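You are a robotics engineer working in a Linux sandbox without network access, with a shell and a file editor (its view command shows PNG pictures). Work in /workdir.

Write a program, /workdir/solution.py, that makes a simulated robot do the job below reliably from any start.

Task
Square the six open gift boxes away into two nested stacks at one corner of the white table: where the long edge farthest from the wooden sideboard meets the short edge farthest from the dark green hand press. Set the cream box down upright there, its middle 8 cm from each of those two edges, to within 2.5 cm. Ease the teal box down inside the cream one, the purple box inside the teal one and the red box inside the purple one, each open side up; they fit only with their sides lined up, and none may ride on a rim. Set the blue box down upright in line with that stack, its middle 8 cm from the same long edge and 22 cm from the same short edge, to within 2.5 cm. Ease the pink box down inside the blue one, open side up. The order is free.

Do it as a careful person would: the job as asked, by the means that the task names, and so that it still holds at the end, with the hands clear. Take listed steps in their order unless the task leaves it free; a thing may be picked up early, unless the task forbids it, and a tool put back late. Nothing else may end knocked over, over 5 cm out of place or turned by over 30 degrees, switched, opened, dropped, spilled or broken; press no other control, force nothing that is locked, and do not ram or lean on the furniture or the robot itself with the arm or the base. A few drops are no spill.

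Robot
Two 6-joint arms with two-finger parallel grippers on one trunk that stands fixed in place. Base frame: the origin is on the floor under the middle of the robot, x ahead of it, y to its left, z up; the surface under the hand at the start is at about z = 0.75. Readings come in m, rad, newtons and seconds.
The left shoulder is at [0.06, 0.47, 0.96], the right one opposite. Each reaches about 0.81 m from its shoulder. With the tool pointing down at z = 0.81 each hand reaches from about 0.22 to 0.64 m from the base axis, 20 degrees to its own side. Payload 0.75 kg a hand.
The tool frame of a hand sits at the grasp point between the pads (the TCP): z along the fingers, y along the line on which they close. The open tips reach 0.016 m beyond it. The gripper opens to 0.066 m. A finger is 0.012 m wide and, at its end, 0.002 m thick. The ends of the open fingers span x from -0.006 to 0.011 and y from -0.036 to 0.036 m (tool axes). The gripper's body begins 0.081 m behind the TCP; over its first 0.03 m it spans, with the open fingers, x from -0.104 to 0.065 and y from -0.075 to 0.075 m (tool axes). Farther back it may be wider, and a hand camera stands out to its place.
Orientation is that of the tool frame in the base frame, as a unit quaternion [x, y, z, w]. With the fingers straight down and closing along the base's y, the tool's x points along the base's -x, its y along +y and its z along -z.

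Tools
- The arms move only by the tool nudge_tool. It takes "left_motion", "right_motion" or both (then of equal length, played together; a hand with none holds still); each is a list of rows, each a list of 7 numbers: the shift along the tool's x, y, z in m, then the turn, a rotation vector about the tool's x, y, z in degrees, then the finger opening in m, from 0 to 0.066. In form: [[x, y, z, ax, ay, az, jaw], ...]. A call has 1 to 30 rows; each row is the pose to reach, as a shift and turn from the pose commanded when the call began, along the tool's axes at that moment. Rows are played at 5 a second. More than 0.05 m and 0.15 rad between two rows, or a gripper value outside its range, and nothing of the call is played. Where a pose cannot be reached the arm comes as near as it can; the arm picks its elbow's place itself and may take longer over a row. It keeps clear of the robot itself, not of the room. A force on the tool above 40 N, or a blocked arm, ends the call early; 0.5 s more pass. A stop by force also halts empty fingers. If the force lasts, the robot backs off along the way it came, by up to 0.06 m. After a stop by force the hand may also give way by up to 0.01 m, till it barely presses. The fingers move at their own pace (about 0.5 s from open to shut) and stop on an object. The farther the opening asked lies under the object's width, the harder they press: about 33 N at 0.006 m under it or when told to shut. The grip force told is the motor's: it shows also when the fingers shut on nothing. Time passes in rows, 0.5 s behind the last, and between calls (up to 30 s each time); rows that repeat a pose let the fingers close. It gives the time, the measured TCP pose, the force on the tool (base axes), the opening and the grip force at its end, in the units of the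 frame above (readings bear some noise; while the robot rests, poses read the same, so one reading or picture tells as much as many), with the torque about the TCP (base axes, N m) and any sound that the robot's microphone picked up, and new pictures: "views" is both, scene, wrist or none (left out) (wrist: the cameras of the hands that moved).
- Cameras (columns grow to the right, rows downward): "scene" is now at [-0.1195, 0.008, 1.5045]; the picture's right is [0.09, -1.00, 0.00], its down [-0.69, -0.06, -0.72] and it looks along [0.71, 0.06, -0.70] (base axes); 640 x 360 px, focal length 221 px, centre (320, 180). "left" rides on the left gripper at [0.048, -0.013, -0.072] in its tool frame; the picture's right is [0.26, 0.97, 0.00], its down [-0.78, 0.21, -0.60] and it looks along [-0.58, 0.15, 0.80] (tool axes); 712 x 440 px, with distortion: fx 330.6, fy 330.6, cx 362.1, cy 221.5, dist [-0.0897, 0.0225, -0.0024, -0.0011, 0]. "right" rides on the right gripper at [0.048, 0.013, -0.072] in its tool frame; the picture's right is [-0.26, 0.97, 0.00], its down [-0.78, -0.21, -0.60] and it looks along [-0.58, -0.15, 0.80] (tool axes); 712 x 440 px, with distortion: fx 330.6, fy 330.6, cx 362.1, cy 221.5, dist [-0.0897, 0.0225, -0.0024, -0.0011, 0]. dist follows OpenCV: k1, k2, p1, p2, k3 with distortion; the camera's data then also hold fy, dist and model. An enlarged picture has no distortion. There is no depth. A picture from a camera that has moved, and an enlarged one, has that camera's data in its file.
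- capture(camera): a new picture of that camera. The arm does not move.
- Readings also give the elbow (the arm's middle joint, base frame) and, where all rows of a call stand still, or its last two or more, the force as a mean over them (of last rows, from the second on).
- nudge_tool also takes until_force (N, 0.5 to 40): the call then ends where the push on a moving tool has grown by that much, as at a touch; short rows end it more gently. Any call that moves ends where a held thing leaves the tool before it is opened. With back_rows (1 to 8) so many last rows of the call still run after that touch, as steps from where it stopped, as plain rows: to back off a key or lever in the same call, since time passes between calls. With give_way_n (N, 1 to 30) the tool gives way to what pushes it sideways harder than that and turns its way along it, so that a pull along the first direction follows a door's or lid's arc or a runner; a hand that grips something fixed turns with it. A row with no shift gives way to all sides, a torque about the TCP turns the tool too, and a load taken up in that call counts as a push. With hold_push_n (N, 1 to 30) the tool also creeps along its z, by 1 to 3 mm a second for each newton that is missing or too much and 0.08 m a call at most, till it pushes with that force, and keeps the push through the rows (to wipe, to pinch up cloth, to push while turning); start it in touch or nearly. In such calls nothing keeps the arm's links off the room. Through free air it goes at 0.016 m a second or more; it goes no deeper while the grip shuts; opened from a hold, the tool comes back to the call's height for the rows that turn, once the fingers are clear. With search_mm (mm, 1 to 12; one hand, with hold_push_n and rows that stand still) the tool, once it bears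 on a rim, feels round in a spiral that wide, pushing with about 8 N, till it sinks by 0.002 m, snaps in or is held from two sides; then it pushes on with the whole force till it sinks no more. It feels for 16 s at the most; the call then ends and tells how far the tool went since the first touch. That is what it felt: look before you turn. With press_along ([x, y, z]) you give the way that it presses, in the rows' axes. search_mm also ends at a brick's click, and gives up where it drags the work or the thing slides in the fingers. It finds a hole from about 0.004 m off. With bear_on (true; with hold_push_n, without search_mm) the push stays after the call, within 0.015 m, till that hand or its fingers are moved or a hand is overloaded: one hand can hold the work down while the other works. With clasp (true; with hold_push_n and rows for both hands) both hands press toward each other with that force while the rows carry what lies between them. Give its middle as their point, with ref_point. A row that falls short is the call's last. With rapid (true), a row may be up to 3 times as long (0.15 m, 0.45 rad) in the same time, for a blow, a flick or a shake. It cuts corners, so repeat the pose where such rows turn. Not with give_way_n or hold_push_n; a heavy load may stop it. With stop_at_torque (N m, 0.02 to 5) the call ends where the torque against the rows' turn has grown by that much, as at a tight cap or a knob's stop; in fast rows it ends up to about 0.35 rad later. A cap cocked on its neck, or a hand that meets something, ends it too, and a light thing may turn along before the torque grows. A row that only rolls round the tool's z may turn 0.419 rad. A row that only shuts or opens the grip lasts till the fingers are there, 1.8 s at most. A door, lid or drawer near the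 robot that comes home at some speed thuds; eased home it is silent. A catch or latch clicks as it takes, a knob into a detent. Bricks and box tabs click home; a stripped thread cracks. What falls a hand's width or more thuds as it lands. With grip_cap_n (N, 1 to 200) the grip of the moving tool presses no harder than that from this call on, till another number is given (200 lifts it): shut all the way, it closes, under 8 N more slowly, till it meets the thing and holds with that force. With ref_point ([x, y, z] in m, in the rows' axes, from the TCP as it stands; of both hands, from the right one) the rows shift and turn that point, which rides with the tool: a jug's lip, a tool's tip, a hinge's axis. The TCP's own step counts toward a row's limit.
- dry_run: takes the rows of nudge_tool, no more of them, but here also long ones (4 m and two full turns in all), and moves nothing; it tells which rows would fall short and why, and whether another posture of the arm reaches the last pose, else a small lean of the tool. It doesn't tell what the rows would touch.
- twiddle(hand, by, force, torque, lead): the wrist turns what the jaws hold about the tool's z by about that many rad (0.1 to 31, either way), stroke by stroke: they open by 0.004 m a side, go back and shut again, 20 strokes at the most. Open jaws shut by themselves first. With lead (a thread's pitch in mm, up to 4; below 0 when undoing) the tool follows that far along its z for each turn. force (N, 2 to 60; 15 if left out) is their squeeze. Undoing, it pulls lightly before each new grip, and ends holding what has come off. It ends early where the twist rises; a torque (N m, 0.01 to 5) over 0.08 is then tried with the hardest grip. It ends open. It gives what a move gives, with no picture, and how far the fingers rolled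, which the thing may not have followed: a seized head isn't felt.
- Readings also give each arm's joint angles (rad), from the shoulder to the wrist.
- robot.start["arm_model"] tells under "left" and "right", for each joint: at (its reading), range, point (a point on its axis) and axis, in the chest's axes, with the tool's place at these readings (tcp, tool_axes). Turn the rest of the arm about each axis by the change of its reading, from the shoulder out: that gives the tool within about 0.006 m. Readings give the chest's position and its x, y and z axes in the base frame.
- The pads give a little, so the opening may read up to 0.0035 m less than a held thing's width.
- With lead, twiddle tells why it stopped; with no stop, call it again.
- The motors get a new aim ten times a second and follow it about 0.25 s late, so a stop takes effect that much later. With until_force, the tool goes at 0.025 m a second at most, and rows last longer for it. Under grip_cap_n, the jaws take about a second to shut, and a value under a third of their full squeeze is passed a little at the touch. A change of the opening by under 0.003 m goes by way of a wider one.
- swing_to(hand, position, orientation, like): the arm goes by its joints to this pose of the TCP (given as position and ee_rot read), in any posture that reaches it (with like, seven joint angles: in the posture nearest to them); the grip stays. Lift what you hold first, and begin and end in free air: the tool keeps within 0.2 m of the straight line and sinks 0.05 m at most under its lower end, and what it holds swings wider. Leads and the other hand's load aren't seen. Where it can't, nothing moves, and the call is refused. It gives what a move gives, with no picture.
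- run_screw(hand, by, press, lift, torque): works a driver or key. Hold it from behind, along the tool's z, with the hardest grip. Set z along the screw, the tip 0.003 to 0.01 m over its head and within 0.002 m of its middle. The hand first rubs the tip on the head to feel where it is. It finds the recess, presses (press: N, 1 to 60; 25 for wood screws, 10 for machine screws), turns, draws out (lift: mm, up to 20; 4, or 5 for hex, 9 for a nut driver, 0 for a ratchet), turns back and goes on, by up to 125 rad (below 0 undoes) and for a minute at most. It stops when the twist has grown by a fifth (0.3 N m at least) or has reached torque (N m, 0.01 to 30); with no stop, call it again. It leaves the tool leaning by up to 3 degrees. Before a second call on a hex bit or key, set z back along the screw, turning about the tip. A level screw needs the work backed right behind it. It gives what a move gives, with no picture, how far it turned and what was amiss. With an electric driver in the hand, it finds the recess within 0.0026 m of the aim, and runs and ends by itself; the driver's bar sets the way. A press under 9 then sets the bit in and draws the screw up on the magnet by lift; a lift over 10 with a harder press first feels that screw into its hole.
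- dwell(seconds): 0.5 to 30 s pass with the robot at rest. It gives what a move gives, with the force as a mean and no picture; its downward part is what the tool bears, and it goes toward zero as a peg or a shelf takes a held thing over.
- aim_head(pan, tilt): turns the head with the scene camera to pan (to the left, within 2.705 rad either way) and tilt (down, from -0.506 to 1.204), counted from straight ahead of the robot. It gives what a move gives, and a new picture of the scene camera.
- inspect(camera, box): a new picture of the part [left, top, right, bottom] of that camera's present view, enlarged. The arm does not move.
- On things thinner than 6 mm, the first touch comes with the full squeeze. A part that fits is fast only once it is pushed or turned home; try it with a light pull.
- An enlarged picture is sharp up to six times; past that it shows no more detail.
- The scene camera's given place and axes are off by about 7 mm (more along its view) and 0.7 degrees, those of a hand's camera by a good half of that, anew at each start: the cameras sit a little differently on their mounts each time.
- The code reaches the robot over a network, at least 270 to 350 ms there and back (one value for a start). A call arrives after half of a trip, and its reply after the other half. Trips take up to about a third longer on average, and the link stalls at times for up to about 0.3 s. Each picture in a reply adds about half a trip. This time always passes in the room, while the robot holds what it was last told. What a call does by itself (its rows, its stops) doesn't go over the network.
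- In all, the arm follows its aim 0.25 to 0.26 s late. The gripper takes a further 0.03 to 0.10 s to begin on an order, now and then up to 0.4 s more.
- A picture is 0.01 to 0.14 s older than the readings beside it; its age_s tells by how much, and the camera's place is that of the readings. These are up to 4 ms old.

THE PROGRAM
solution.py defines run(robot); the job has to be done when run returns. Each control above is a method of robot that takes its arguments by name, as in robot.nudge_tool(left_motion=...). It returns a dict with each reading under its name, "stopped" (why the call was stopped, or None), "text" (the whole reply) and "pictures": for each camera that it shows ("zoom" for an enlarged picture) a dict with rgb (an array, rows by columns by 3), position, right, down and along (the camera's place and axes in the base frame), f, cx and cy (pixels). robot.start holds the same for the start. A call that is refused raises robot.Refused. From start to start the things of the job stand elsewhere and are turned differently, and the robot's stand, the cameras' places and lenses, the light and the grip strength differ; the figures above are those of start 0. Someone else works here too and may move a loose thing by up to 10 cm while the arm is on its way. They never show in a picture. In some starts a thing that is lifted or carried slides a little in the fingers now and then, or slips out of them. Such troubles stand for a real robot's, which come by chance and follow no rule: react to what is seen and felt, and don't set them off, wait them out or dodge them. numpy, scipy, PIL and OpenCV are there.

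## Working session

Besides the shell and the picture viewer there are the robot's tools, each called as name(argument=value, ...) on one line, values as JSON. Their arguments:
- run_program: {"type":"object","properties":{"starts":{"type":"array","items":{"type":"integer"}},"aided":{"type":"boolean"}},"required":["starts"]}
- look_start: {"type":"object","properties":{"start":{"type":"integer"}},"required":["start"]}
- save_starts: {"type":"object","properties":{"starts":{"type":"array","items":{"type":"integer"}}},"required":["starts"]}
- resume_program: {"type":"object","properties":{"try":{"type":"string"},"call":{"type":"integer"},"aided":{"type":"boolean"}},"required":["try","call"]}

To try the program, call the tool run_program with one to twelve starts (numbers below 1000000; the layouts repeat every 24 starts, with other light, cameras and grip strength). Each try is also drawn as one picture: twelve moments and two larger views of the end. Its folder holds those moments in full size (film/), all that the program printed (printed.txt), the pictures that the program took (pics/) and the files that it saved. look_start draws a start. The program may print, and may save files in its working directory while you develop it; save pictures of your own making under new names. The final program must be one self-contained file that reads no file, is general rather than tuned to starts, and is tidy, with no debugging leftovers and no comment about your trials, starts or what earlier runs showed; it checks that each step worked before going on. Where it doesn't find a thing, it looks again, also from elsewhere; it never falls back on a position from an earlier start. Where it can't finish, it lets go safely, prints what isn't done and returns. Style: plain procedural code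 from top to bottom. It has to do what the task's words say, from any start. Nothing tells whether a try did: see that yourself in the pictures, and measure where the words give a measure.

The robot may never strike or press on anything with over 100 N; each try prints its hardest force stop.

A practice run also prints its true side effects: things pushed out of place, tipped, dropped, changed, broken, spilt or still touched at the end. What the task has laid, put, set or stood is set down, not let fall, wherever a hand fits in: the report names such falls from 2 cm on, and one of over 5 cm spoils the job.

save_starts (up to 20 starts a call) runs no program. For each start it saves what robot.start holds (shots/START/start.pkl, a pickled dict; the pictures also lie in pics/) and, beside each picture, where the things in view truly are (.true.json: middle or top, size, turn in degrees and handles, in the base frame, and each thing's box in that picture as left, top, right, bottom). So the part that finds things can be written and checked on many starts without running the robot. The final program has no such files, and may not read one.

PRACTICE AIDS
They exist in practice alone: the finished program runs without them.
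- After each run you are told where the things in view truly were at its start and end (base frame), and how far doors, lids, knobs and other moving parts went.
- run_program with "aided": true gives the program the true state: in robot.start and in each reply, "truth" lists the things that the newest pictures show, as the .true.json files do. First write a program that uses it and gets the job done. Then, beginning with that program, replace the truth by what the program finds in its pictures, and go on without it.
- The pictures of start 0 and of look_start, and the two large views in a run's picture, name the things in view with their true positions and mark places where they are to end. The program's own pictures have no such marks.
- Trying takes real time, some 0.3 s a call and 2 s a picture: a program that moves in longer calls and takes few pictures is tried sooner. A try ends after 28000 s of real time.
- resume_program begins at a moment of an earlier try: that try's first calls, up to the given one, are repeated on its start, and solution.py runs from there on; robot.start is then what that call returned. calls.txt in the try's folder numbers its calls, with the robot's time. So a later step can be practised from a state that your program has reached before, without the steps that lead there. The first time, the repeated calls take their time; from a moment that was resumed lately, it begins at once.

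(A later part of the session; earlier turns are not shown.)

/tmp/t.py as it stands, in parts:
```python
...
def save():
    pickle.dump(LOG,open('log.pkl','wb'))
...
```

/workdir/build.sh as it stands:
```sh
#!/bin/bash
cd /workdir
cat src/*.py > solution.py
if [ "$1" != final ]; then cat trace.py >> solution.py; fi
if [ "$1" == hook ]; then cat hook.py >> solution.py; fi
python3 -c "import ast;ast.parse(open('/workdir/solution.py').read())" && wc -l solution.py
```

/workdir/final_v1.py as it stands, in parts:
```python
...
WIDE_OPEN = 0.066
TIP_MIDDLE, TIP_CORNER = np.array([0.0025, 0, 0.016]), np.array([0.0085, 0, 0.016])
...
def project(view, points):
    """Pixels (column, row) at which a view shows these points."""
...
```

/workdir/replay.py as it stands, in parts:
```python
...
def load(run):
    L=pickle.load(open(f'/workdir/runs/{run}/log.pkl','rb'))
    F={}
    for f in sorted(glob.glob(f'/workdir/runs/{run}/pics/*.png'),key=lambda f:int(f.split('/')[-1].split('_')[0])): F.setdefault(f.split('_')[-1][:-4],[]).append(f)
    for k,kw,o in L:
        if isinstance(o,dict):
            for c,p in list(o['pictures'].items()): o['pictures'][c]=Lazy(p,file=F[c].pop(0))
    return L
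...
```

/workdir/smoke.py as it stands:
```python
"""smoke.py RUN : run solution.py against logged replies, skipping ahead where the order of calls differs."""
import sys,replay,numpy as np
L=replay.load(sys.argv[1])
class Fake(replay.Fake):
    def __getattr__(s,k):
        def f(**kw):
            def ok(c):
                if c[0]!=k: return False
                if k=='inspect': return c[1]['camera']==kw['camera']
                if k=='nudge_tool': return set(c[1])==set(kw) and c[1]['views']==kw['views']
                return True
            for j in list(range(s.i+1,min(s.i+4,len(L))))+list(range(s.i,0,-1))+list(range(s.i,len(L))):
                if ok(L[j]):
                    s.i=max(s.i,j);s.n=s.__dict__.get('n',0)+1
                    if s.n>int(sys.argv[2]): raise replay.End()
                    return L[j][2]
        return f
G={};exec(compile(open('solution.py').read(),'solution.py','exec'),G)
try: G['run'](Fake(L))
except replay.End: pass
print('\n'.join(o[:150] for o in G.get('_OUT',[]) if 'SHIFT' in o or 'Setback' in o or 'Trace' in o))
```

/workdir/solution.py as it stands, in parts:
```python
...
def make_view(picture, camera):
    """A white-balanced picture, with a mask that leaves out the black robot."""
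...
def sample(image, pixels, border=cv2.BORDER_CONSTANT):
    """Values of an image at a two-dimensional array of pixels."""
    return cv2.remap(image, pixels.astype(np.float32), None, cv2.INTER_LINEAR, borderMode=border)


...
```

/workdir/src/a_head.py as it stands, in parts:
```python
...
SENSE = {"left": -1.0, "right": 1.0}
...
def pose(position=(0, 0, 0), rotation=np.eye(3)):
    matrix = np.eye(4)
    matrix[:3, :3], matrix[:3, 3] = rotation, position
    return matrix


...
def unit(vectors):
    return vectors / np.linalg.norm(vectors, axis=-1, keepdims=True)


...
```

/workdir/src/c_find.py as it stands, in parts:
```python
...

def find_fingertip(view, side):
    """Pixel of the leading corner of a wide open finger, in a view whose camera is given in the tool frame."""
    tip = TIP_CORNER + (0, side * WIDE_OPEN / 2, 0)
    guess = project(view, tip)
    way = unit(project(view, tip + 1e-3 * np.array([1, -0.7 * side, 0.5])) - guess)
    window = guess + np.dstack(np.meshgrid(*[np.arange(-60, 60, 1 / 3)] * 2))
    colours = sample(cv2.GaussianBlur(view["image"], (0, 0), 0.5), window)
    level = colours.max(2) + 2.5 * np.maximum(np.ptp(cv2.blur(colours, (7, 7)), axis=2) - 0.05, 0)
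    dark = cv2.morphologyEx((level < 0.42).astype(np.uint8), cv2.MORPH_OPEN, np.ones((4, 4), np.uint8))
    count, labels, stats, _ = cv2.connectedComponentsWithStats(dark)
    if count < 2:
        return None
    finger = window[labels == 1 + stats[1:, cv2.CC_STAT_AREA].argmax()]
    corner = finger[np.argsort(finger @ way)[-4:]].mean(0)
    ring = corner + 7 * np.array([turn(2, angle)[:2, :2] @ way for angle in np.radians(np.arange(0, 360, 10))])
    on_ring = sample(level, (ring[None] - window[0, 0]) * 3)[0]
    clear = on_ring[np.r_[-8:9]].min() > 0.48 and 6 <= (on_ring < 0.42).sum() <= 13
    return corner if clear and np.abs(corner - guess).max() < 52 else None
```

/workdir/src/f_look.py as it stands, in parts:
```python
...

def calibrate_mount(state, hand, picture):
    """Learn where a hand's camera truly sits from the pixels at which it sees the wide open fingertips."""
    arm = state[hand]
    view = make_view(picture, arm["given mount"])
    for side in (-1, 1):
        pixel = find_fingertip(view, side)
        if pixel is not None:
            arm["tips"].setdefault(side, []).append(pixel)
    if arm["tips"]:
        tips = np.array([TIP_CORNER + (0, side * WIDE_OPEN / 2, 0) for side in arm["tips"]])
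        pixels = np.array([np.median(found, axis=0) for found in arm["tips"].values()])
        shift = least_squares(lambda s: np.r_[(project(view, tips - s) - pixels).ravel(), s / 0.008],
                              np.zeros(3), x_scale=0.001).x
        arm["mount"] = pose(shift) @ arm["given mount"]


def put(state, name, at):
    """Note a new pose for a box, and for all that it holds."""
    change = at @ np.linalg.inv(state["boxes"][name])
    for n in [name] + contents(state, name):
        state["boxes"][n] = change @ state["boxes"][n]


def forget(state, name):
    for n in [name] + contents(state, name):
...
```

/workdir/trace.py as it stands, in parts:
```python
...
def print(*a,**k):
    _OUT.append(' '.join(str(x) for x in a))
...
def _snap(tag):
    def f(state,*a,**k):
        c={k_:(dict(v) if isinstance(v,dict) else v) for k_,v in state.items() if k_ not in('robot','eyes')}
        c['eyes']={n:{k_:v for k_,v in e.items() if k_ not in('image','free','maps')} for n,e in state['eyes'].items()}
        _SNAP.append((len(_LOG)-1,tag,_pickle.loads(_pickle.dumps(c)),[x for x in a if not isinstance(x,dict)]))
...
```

View /workdir/v/tipavg.png

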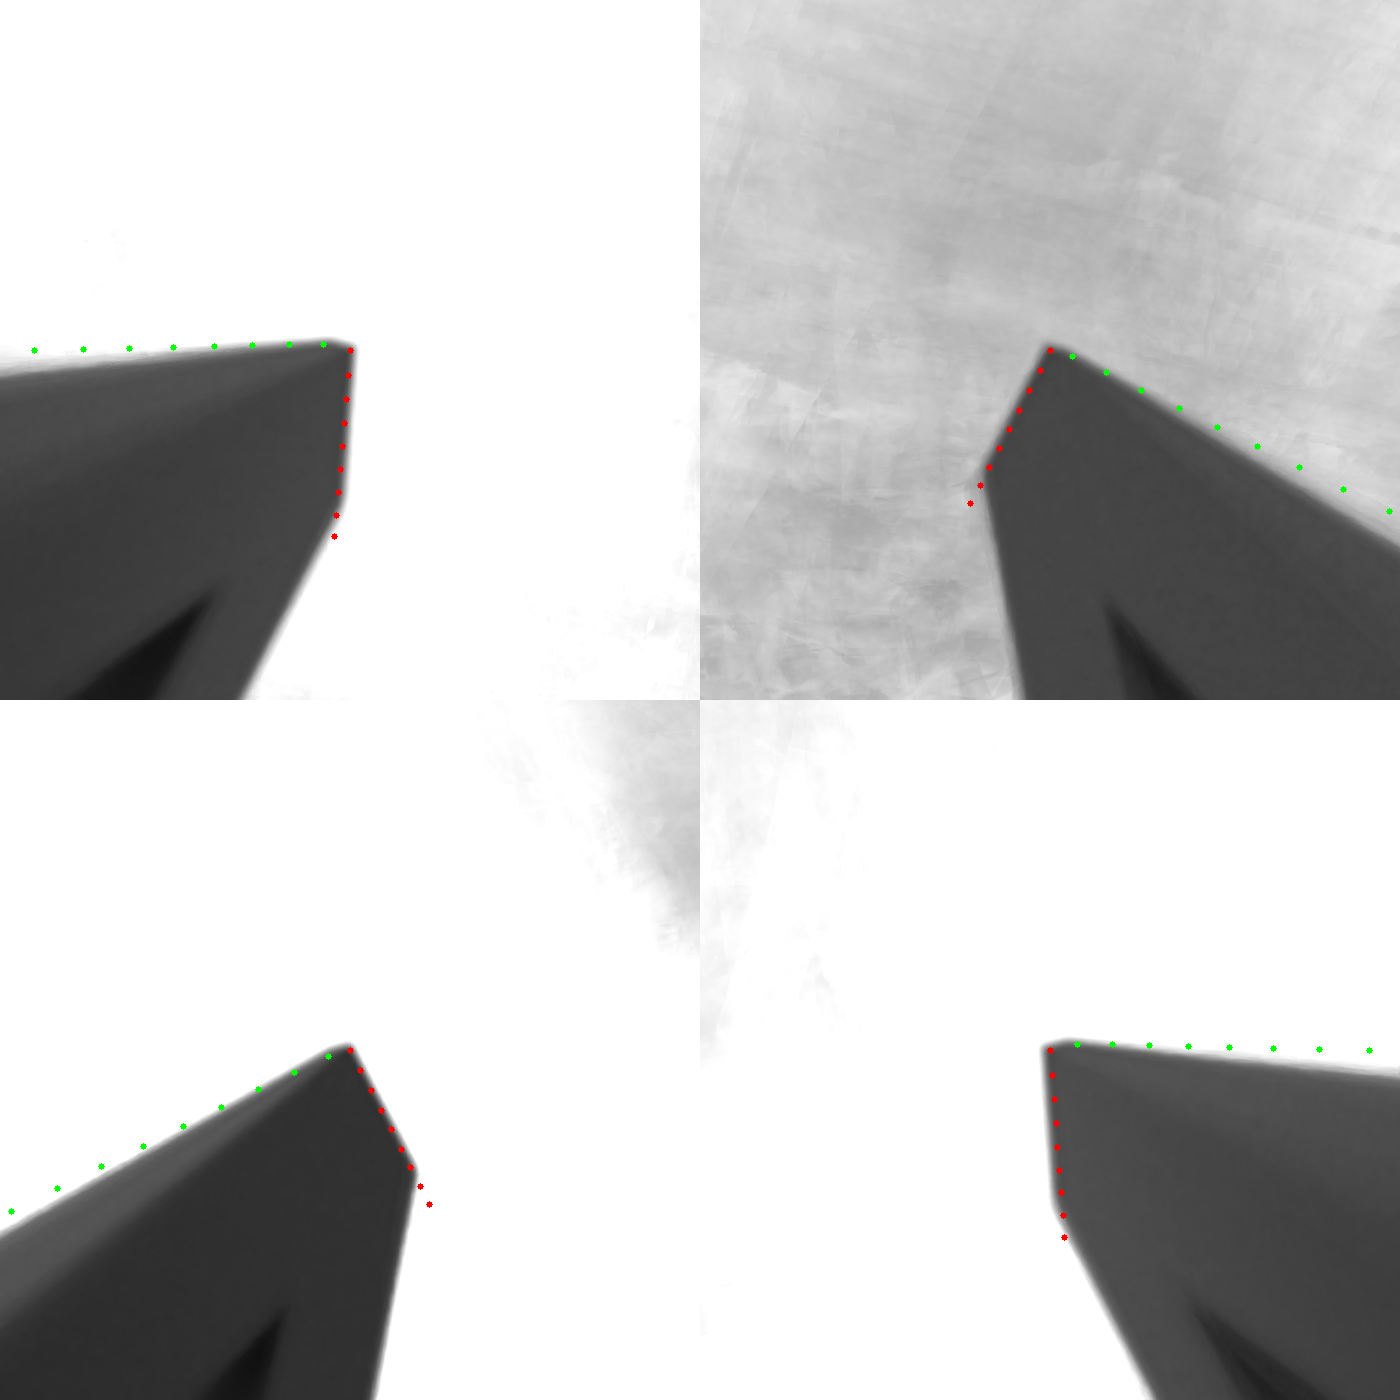

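```bash
cd /workdir; cat > t27.py <<'E'
import pickle,json,numpy as np,cv2
from PIL import Image
from scipy.optimize import minimize
G={};exec(open('final_v1.py').read(),G);globals().update({k:v for k,v in G.items() if not k.startswith('__')})
np.set_printoptions(precision=2,suppress=True,linewidth=200)
MOUNT,res=pickle.load(open('v/tips.pkl','rb'));A=pickle.load(open('v/tipavg.pkl','rb'));Z=5
S=np.array([o[-1][2]@MOUNT[h][:3,:3] for r,h,o in res]);print('shift in camera axes: mean',S.mean(0),'sd',S.std(0),'max',np.abs(S).max(0))
p=json.load(open('runs/021_start99/pics/000_left.json'))
V={h:{'camera':MOUNT[h],'f':p['f'],'centre':np.array([p['cx'],p['cy']])-0.5,'dist':np.array(p['dist'])} for h in MOUNT}
def lines(q):
    q=q/1e3
    return np.array([[[q[0],q[1],0.014],[q[2],q[3],0.0]],[[0.007,q[4],q[5]],[0.0,q[4],q[5]]],[[q[6],q[7],0.014],[q[8],q[7],0.0]]])
def cost(q):
    c=0
    for (h,k),a in A.items():
        side=2*k-1;p0=project(V[h],TIP_CORNER+(0,side*WIDE_OPEN/2,0))
        g=cv2.GaussianBlur(np.minimum(a,0.55),(0,0),4);g=np.hypot(*np.gradient(g)).astype(np.float32)
        L=lines(q);P=L[:,:1]+np.linspace(0,1,8)[:,None]*(L[:,1:]-L[:,:1])
        from scipy.ndimage import map_coordinates
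        px=(project(V[h],(P+(0,WIDE_OPEN/2,0))*(1,side,1))-p0+70)*Z
        c-=map_coordinates(g,px.reshape(-1,2).T[::-1],order=1).sum()
    return c
q0=np.array([9,2.5,12,10,-0.2,16.2,-1.5,-0.2,-4.5])
r=minimize(cost,q0,method='Powell');print(r.x,r.fun,cost(q0))
ims=[]
for (h,k),a in sorted(A.items()):
    side=2*k-1;p0=project(V[h],TIP_CORNER+(0,side*WIDE_OPEN/2,0))
    im=cv2.cvtColor((a/0.8*255).astype(np.uint8),cv2.COLOR_GRAY2RGB)
    L=lines(r.x);P=L[:,:1]+np.linspace(0,1,8)[:,None]*(L[:,1:]-L[:,:1])
    for p in ((project(V[h],(P+(0,WIDE_OPEN/2,0))*(1,side,1))-p0+70)*Z).reshape(-1,2): cv2.circle(im,tuple(np.round(p).astype(int).tolist()),3,(255,0,0),-1)
    ims.append(im)
Image.fromarray(np.vstack([np.hstack(ims[:2]),np.hstack(ims[2:])])).resize((900,900)).save('v/tipavg.png')
E
python3 t27.py
```

```text
shift in camera axes: mean [ 0.39 -0.78  0.53] sd [2.59 2.54 4.58] max [ 5.71  7.37 11.46]
[ 9.62  0.31 11.82  8.41 -0.27 15.91 -2.44  0.36 -4.97] -2.3199096 -1.8423635
```

View /workdir/v/tipavg.png

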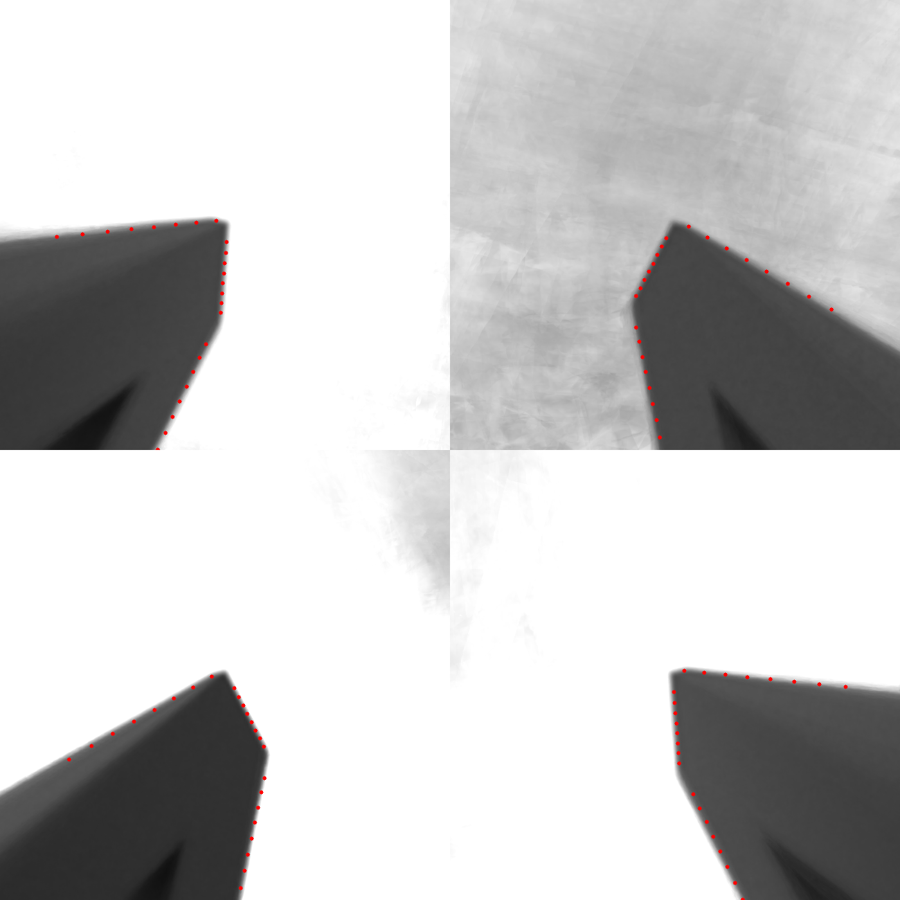

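```bash
cd /workdir; sed -i 's/^    return np.array(\[\[\[q\[0\].*/    v=np.array([[q[0],q[1],0],[q[2],q[3],0.016],[q[4],q[3],0.016],[q[5],q[3],0]]);return np.stack([v[:-1]*0.85+v[1:]*0.15,v[:-1]*0.15+v[1:]*0.85],1)/; s/^q0=.*/q0=np.array([11.8,8.4,9.2,-0.2,-1.5,-4.8])/' t27.py; python3 t27.py; grep -n "TIP_CORNER\|least_squares\|tips" src/*.py trace.py hook.py
```

```text
shift in camera axes: mean [ 0.39 -0.78  0.53] sd [2.59 2.54 4.58] max [ 5.71  7.37 11.46]
[11.9   8.06  9.15 -0.19 -1.06 -3.95] -2.2952046 -2.0506568
src/a_head.py:11:from scipy.optimize import least_squares
src/a_head.py:32:TIP_MIDDLE, TIP_CORNER = np.array([0.0025, 0, 0.016]), np.array([0.0085, 0, 0.016])
src/c_find.py:197:    tip = TIP_CORNER + (0, side * WIDE_OPEN / 2, 0)
src/f_look.py:28:    """Learn where a hand's camera truly sits from the pixels at which it sees the wide open fingertips."""
src/f_look.py:34:            arm["tips"].setdefault(side, []).append(pixel)
src/f_look.py:35:    if arm["tips"]:
src/f_look.py:36:        tips = np.array([TIP_CORNER + (0, side * WIDE_OPEN / 2, 0) for side in arm["tips"]])
src/f_look.py:37:        pixels = np.array([np.median(found, axis=0) for found in arm["tips"].values()])
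src/f_look.py:38:        shift = least_squares(lambda s: np.r_[(project(view, tips - s) - pixels).ravel(), s / 0.008],
src/h_run.py:18:                       "tips": {}, "given mount": mount, "mount": mount}
trace.py:71:    if plan[1]: print(_n(),'SHIFT',name,'->',host or plan[3][:2,3]*1e3,plan[1],'cost %.1f lean %.0f'%(plan[0],np.degrees(np.arccos(-plan[2][2,2]))),'q',joints_for(plan[1],state['boxes'][name]@plan[2]),joints_for(plan[1],plan[3]@plan[2]),'mount',(state[plan[1]]['mount']-state[plan[1]]['given mount'])[:3,3]*1e3,{k:len(v) for k,v in state[plan[1]]['tips'].items()})
```

```bash
cd /workdir; python3 - <<'E'
import re
def sub(path, a, b):
    s=open(path).read(); assert a in s, (path,a); open(path,'w').write(s.replace(a,b))
sub('src/a_head.py','from scipy.optimize import least_squares\n','')
sub('src/a_head.py','TIP_MIDDLE, TIP_CORNER = np.array([0.0025, 0, 0.016]), np.array([0.0085, 0, 0.016])\n',
'''TIP_MIDDLE = np.array([0.0025, 0, 0.016])
# The end of a wide open finger as its camera sees it: down the outer edge, across the tip, and up the inner edge.
FINGER_OUTLINE = np.array([[0.0119, 0.0411, 0], [0.0092, 0.0328, 0.016], [-0.0011, 0.0328, 0.016], [-0.004, 0.0328, 0]])
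''')
s=open('src/c_find.py').read();i=s.index('\n\ndef find_fingertip');open('src/c_find.py','w').write(s[:i])
s=open('src/f_look.py').read();i=s.index('def calibrate_mount');j=s.index('def put(')
open('src/f_look.py','w').write(s[:i]+'''def calibrate_mount(state, hand, picture):
    """Learn where a hand's camera truly sits from where it sees the black fingers while they are wide open."""
    arm = state[hand]
    view = make_view(picture, arm["given mount"])
    colours = cv2.GaussianBlur(view["image"], (0, 0), 1.0)
    arm["lightness"].append(np.minimum(colours.max(2) + 2.5 * np.maximum(np.ptp(colours, axis=2) - 0.05, 0), 0.6))
    # In the mean of all such pictures the fingers stay sharp, while what lies behind them fades.
    lightness = np.mean(arm["lightness"], axis=0)
    points, off = [], []
    for side in (-1, 1):
        for a, b in zip(FINGER_OUTLINE[:-1] * (1, side, 1), FINGER_OUTLINE[1:] * (1, side, 1)):
            points += list(np.linspace(a, b, 10)[1:-1])
            off += [side * unit(project(view, b) - project(view, a))[::-1] * (-1, 1)] * 8
    steps, best = np.mgrid[-15:16, -15:16, -15:16].reshape(3, -1).T * (1, 1, 1.7), np.zeros(3)
    for stride, reach in ((0.0008, 2.5), (0.0001, 1.0)):
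        shifts = best + stride * steps
        pixels = project(view, np.array(points) - (shifts @ arm["given mount"][:3, :3].T)[:, None])
        rise = sample(lightness, pixels + reach * np.array(off)) - sample(lightness, pixels - reach * np.array(off))
        score = np.tanh(rise / 0.15).mean(1) - 0.006 * ((shifts / (0.003, 0.003, 0.005)) ** 2).sum(1)
        best = shifts[score.argmax()]
    arm["mount"] = arm["given mount"] @ pose(best)


'''+s[j:])
sub('src/h_run.py','"tips": {}','"lightness": []')
sub('trace.py',",{k:len(v) for k,v in state[plan[1]]['tips'].items()})",")")
sub('trace.py',"        c['eyes']=","        for h in SENSE: c[h]['lightness']=[]\n        c['eyes']=")
E
./build.sh final; tail -3 src/c_find.py; cat > t28.py <<'E'
import pickle,json,numpy as np,cv2,time
from PIL import Image
from multiprocessing import Pool
G={};exec(open('solution.py').read(),G);globals().update({k:v for k,v in G.items() if not k.startswith('__')})
np.set_printoptions(precision=1,suppress=True,linewidth=200)
MOUNT,res=pickle.load(open('v/tips.pkl','rb'))
def pic(f):
    p=json.load(open(f[:-4]+'.json'));p['rgb']=np.array(Image.open(f).convert('RGB'));return p
def job(a):
    r,h,out=a;s={h:{'lightness':[],'given mount':MOUNT[h],'mount':MOUNT[h]}};new=[];single=[]
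    for f,d,m in out:
        p=pic(f);calibrate_mount(s,h,p);new.append((s[h]['mount']-MOUNT[h])[:3,3]*1e3)
    return np.array(new)
if __name__=='__main__':
    t=time.time();N=Pool(2).map(job,res);print(time.time()-t,sum(len(n) for n in N))
    D=[];E1=[];E2=[];O2=[]
    for (r,h,out),new in zip(res,N):
        old=np.array([o[2] for o in out]);both=all(sum(o[1][k] is not None for o in out)>=2 for k in(0,1))
        if both:
            D.append((new[-1]-old[-1])@MOUNT[h][:3,:3]);e=np.linalg.norm(new-old[-1],axis=1);E1.append(e[0]);E2+=list(e[1:]);O2+=list(np.linalg.norm(old-old[-1],axis=1)[1:])
            if e.max()>2: print(r,h,e)
        elif np.linalg.norm(new[-1]-old[-1])>2: print('  few',r,h,new,old[-1])
    np.set_printoptions(precision=2)
    print(len(D),'new-old',np.mean(D,0),np.std(D,0));print('first',np.percentile(E1,[50,90,99,100]),'later',np.percentile(E2,[50,90,99,100]),'old later',np.percentile(O2,[50,90,99,100]))
E
OMP_NUM_THREADS=1 python3 t28.py
```

```text
1346 solution.py
        return None
    slope = np.tan(angles[a])
    return upright(*np.linalg.solve([[1, -slope], [slope, 1]], [front, ys[falls.argmax()]]), -angles[a])
161.86454272270203 773
runs/014_start9 left [3.5 3.6 3.6 3.3 3.3 3.3 3.3]
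  few runs/016_start23 right [[-1.8 -3.3  3.3]] [ 0.1 -1.3 -0.6]
  few runs/016_start30 left [[-3.  -0.6  2.8]] [-1.8 -2.4  0.6]
  few runs/016_start46 right [[ 2.1  2.2 -1.9]] [1.1 0.9 0.9]
126 new-old [ 0.1  -0.08  0.23] [0.14 0.27 0.24]
first [0.31 0.57 1.76 3.51] later [0.31 0.49 2.13 3.6 ] old later [ 0.07  0.27  6.77 27.08]
```

```bash
cd /workdir; ./build.sh; OMP_NUM_THREADS=1 timeout 500 python3 smoke.py 021_start99 60 2>&1 | tail -8
```

```text
1440 solution.py
#9 SHIFT cream -> [366. 148.] left cost 0.2 lean 0 q [ 1.   0.8  1.2  0.   1.1 -1.1] [ 0.9  0.5  1.8 -0.   0.8 -0.7] mount [ 1.8 -0.1  2.6]
Setback: the cream box is not where it was
#31 SHIFT teal -> cream left cost 0.0 lean 0 q [ 0.7  0.7  1.3 -0.   1.1 -0.9] [ 0.9  0.5  1.8 -0.   0.9 -0.7] mount [ 1.8 -0.2  2.6]
Setback: the teal box is not where it was
#40 SHIFT teal -> cream left cost 0.3 lean 0 q [ 0.6  0.8  1.3 -0.   1.1 -2.6] [ 0.7  0.5  1.8  0.   0.8 -2.4] mount [ 1.8 -0.2  2.6]
Setback: the teal box is not where it was
#59 SHIFT teal -> cream left cost 1.5 lean 0 q [ 0.7  0.7  1.3 -0.   1.1 -0.9] [ 0.9  0.5  1.8 -0.   0.9 -0.7] mount [ 1.8 -0.2  2.6]
Setback: the teal box is not where it was
```

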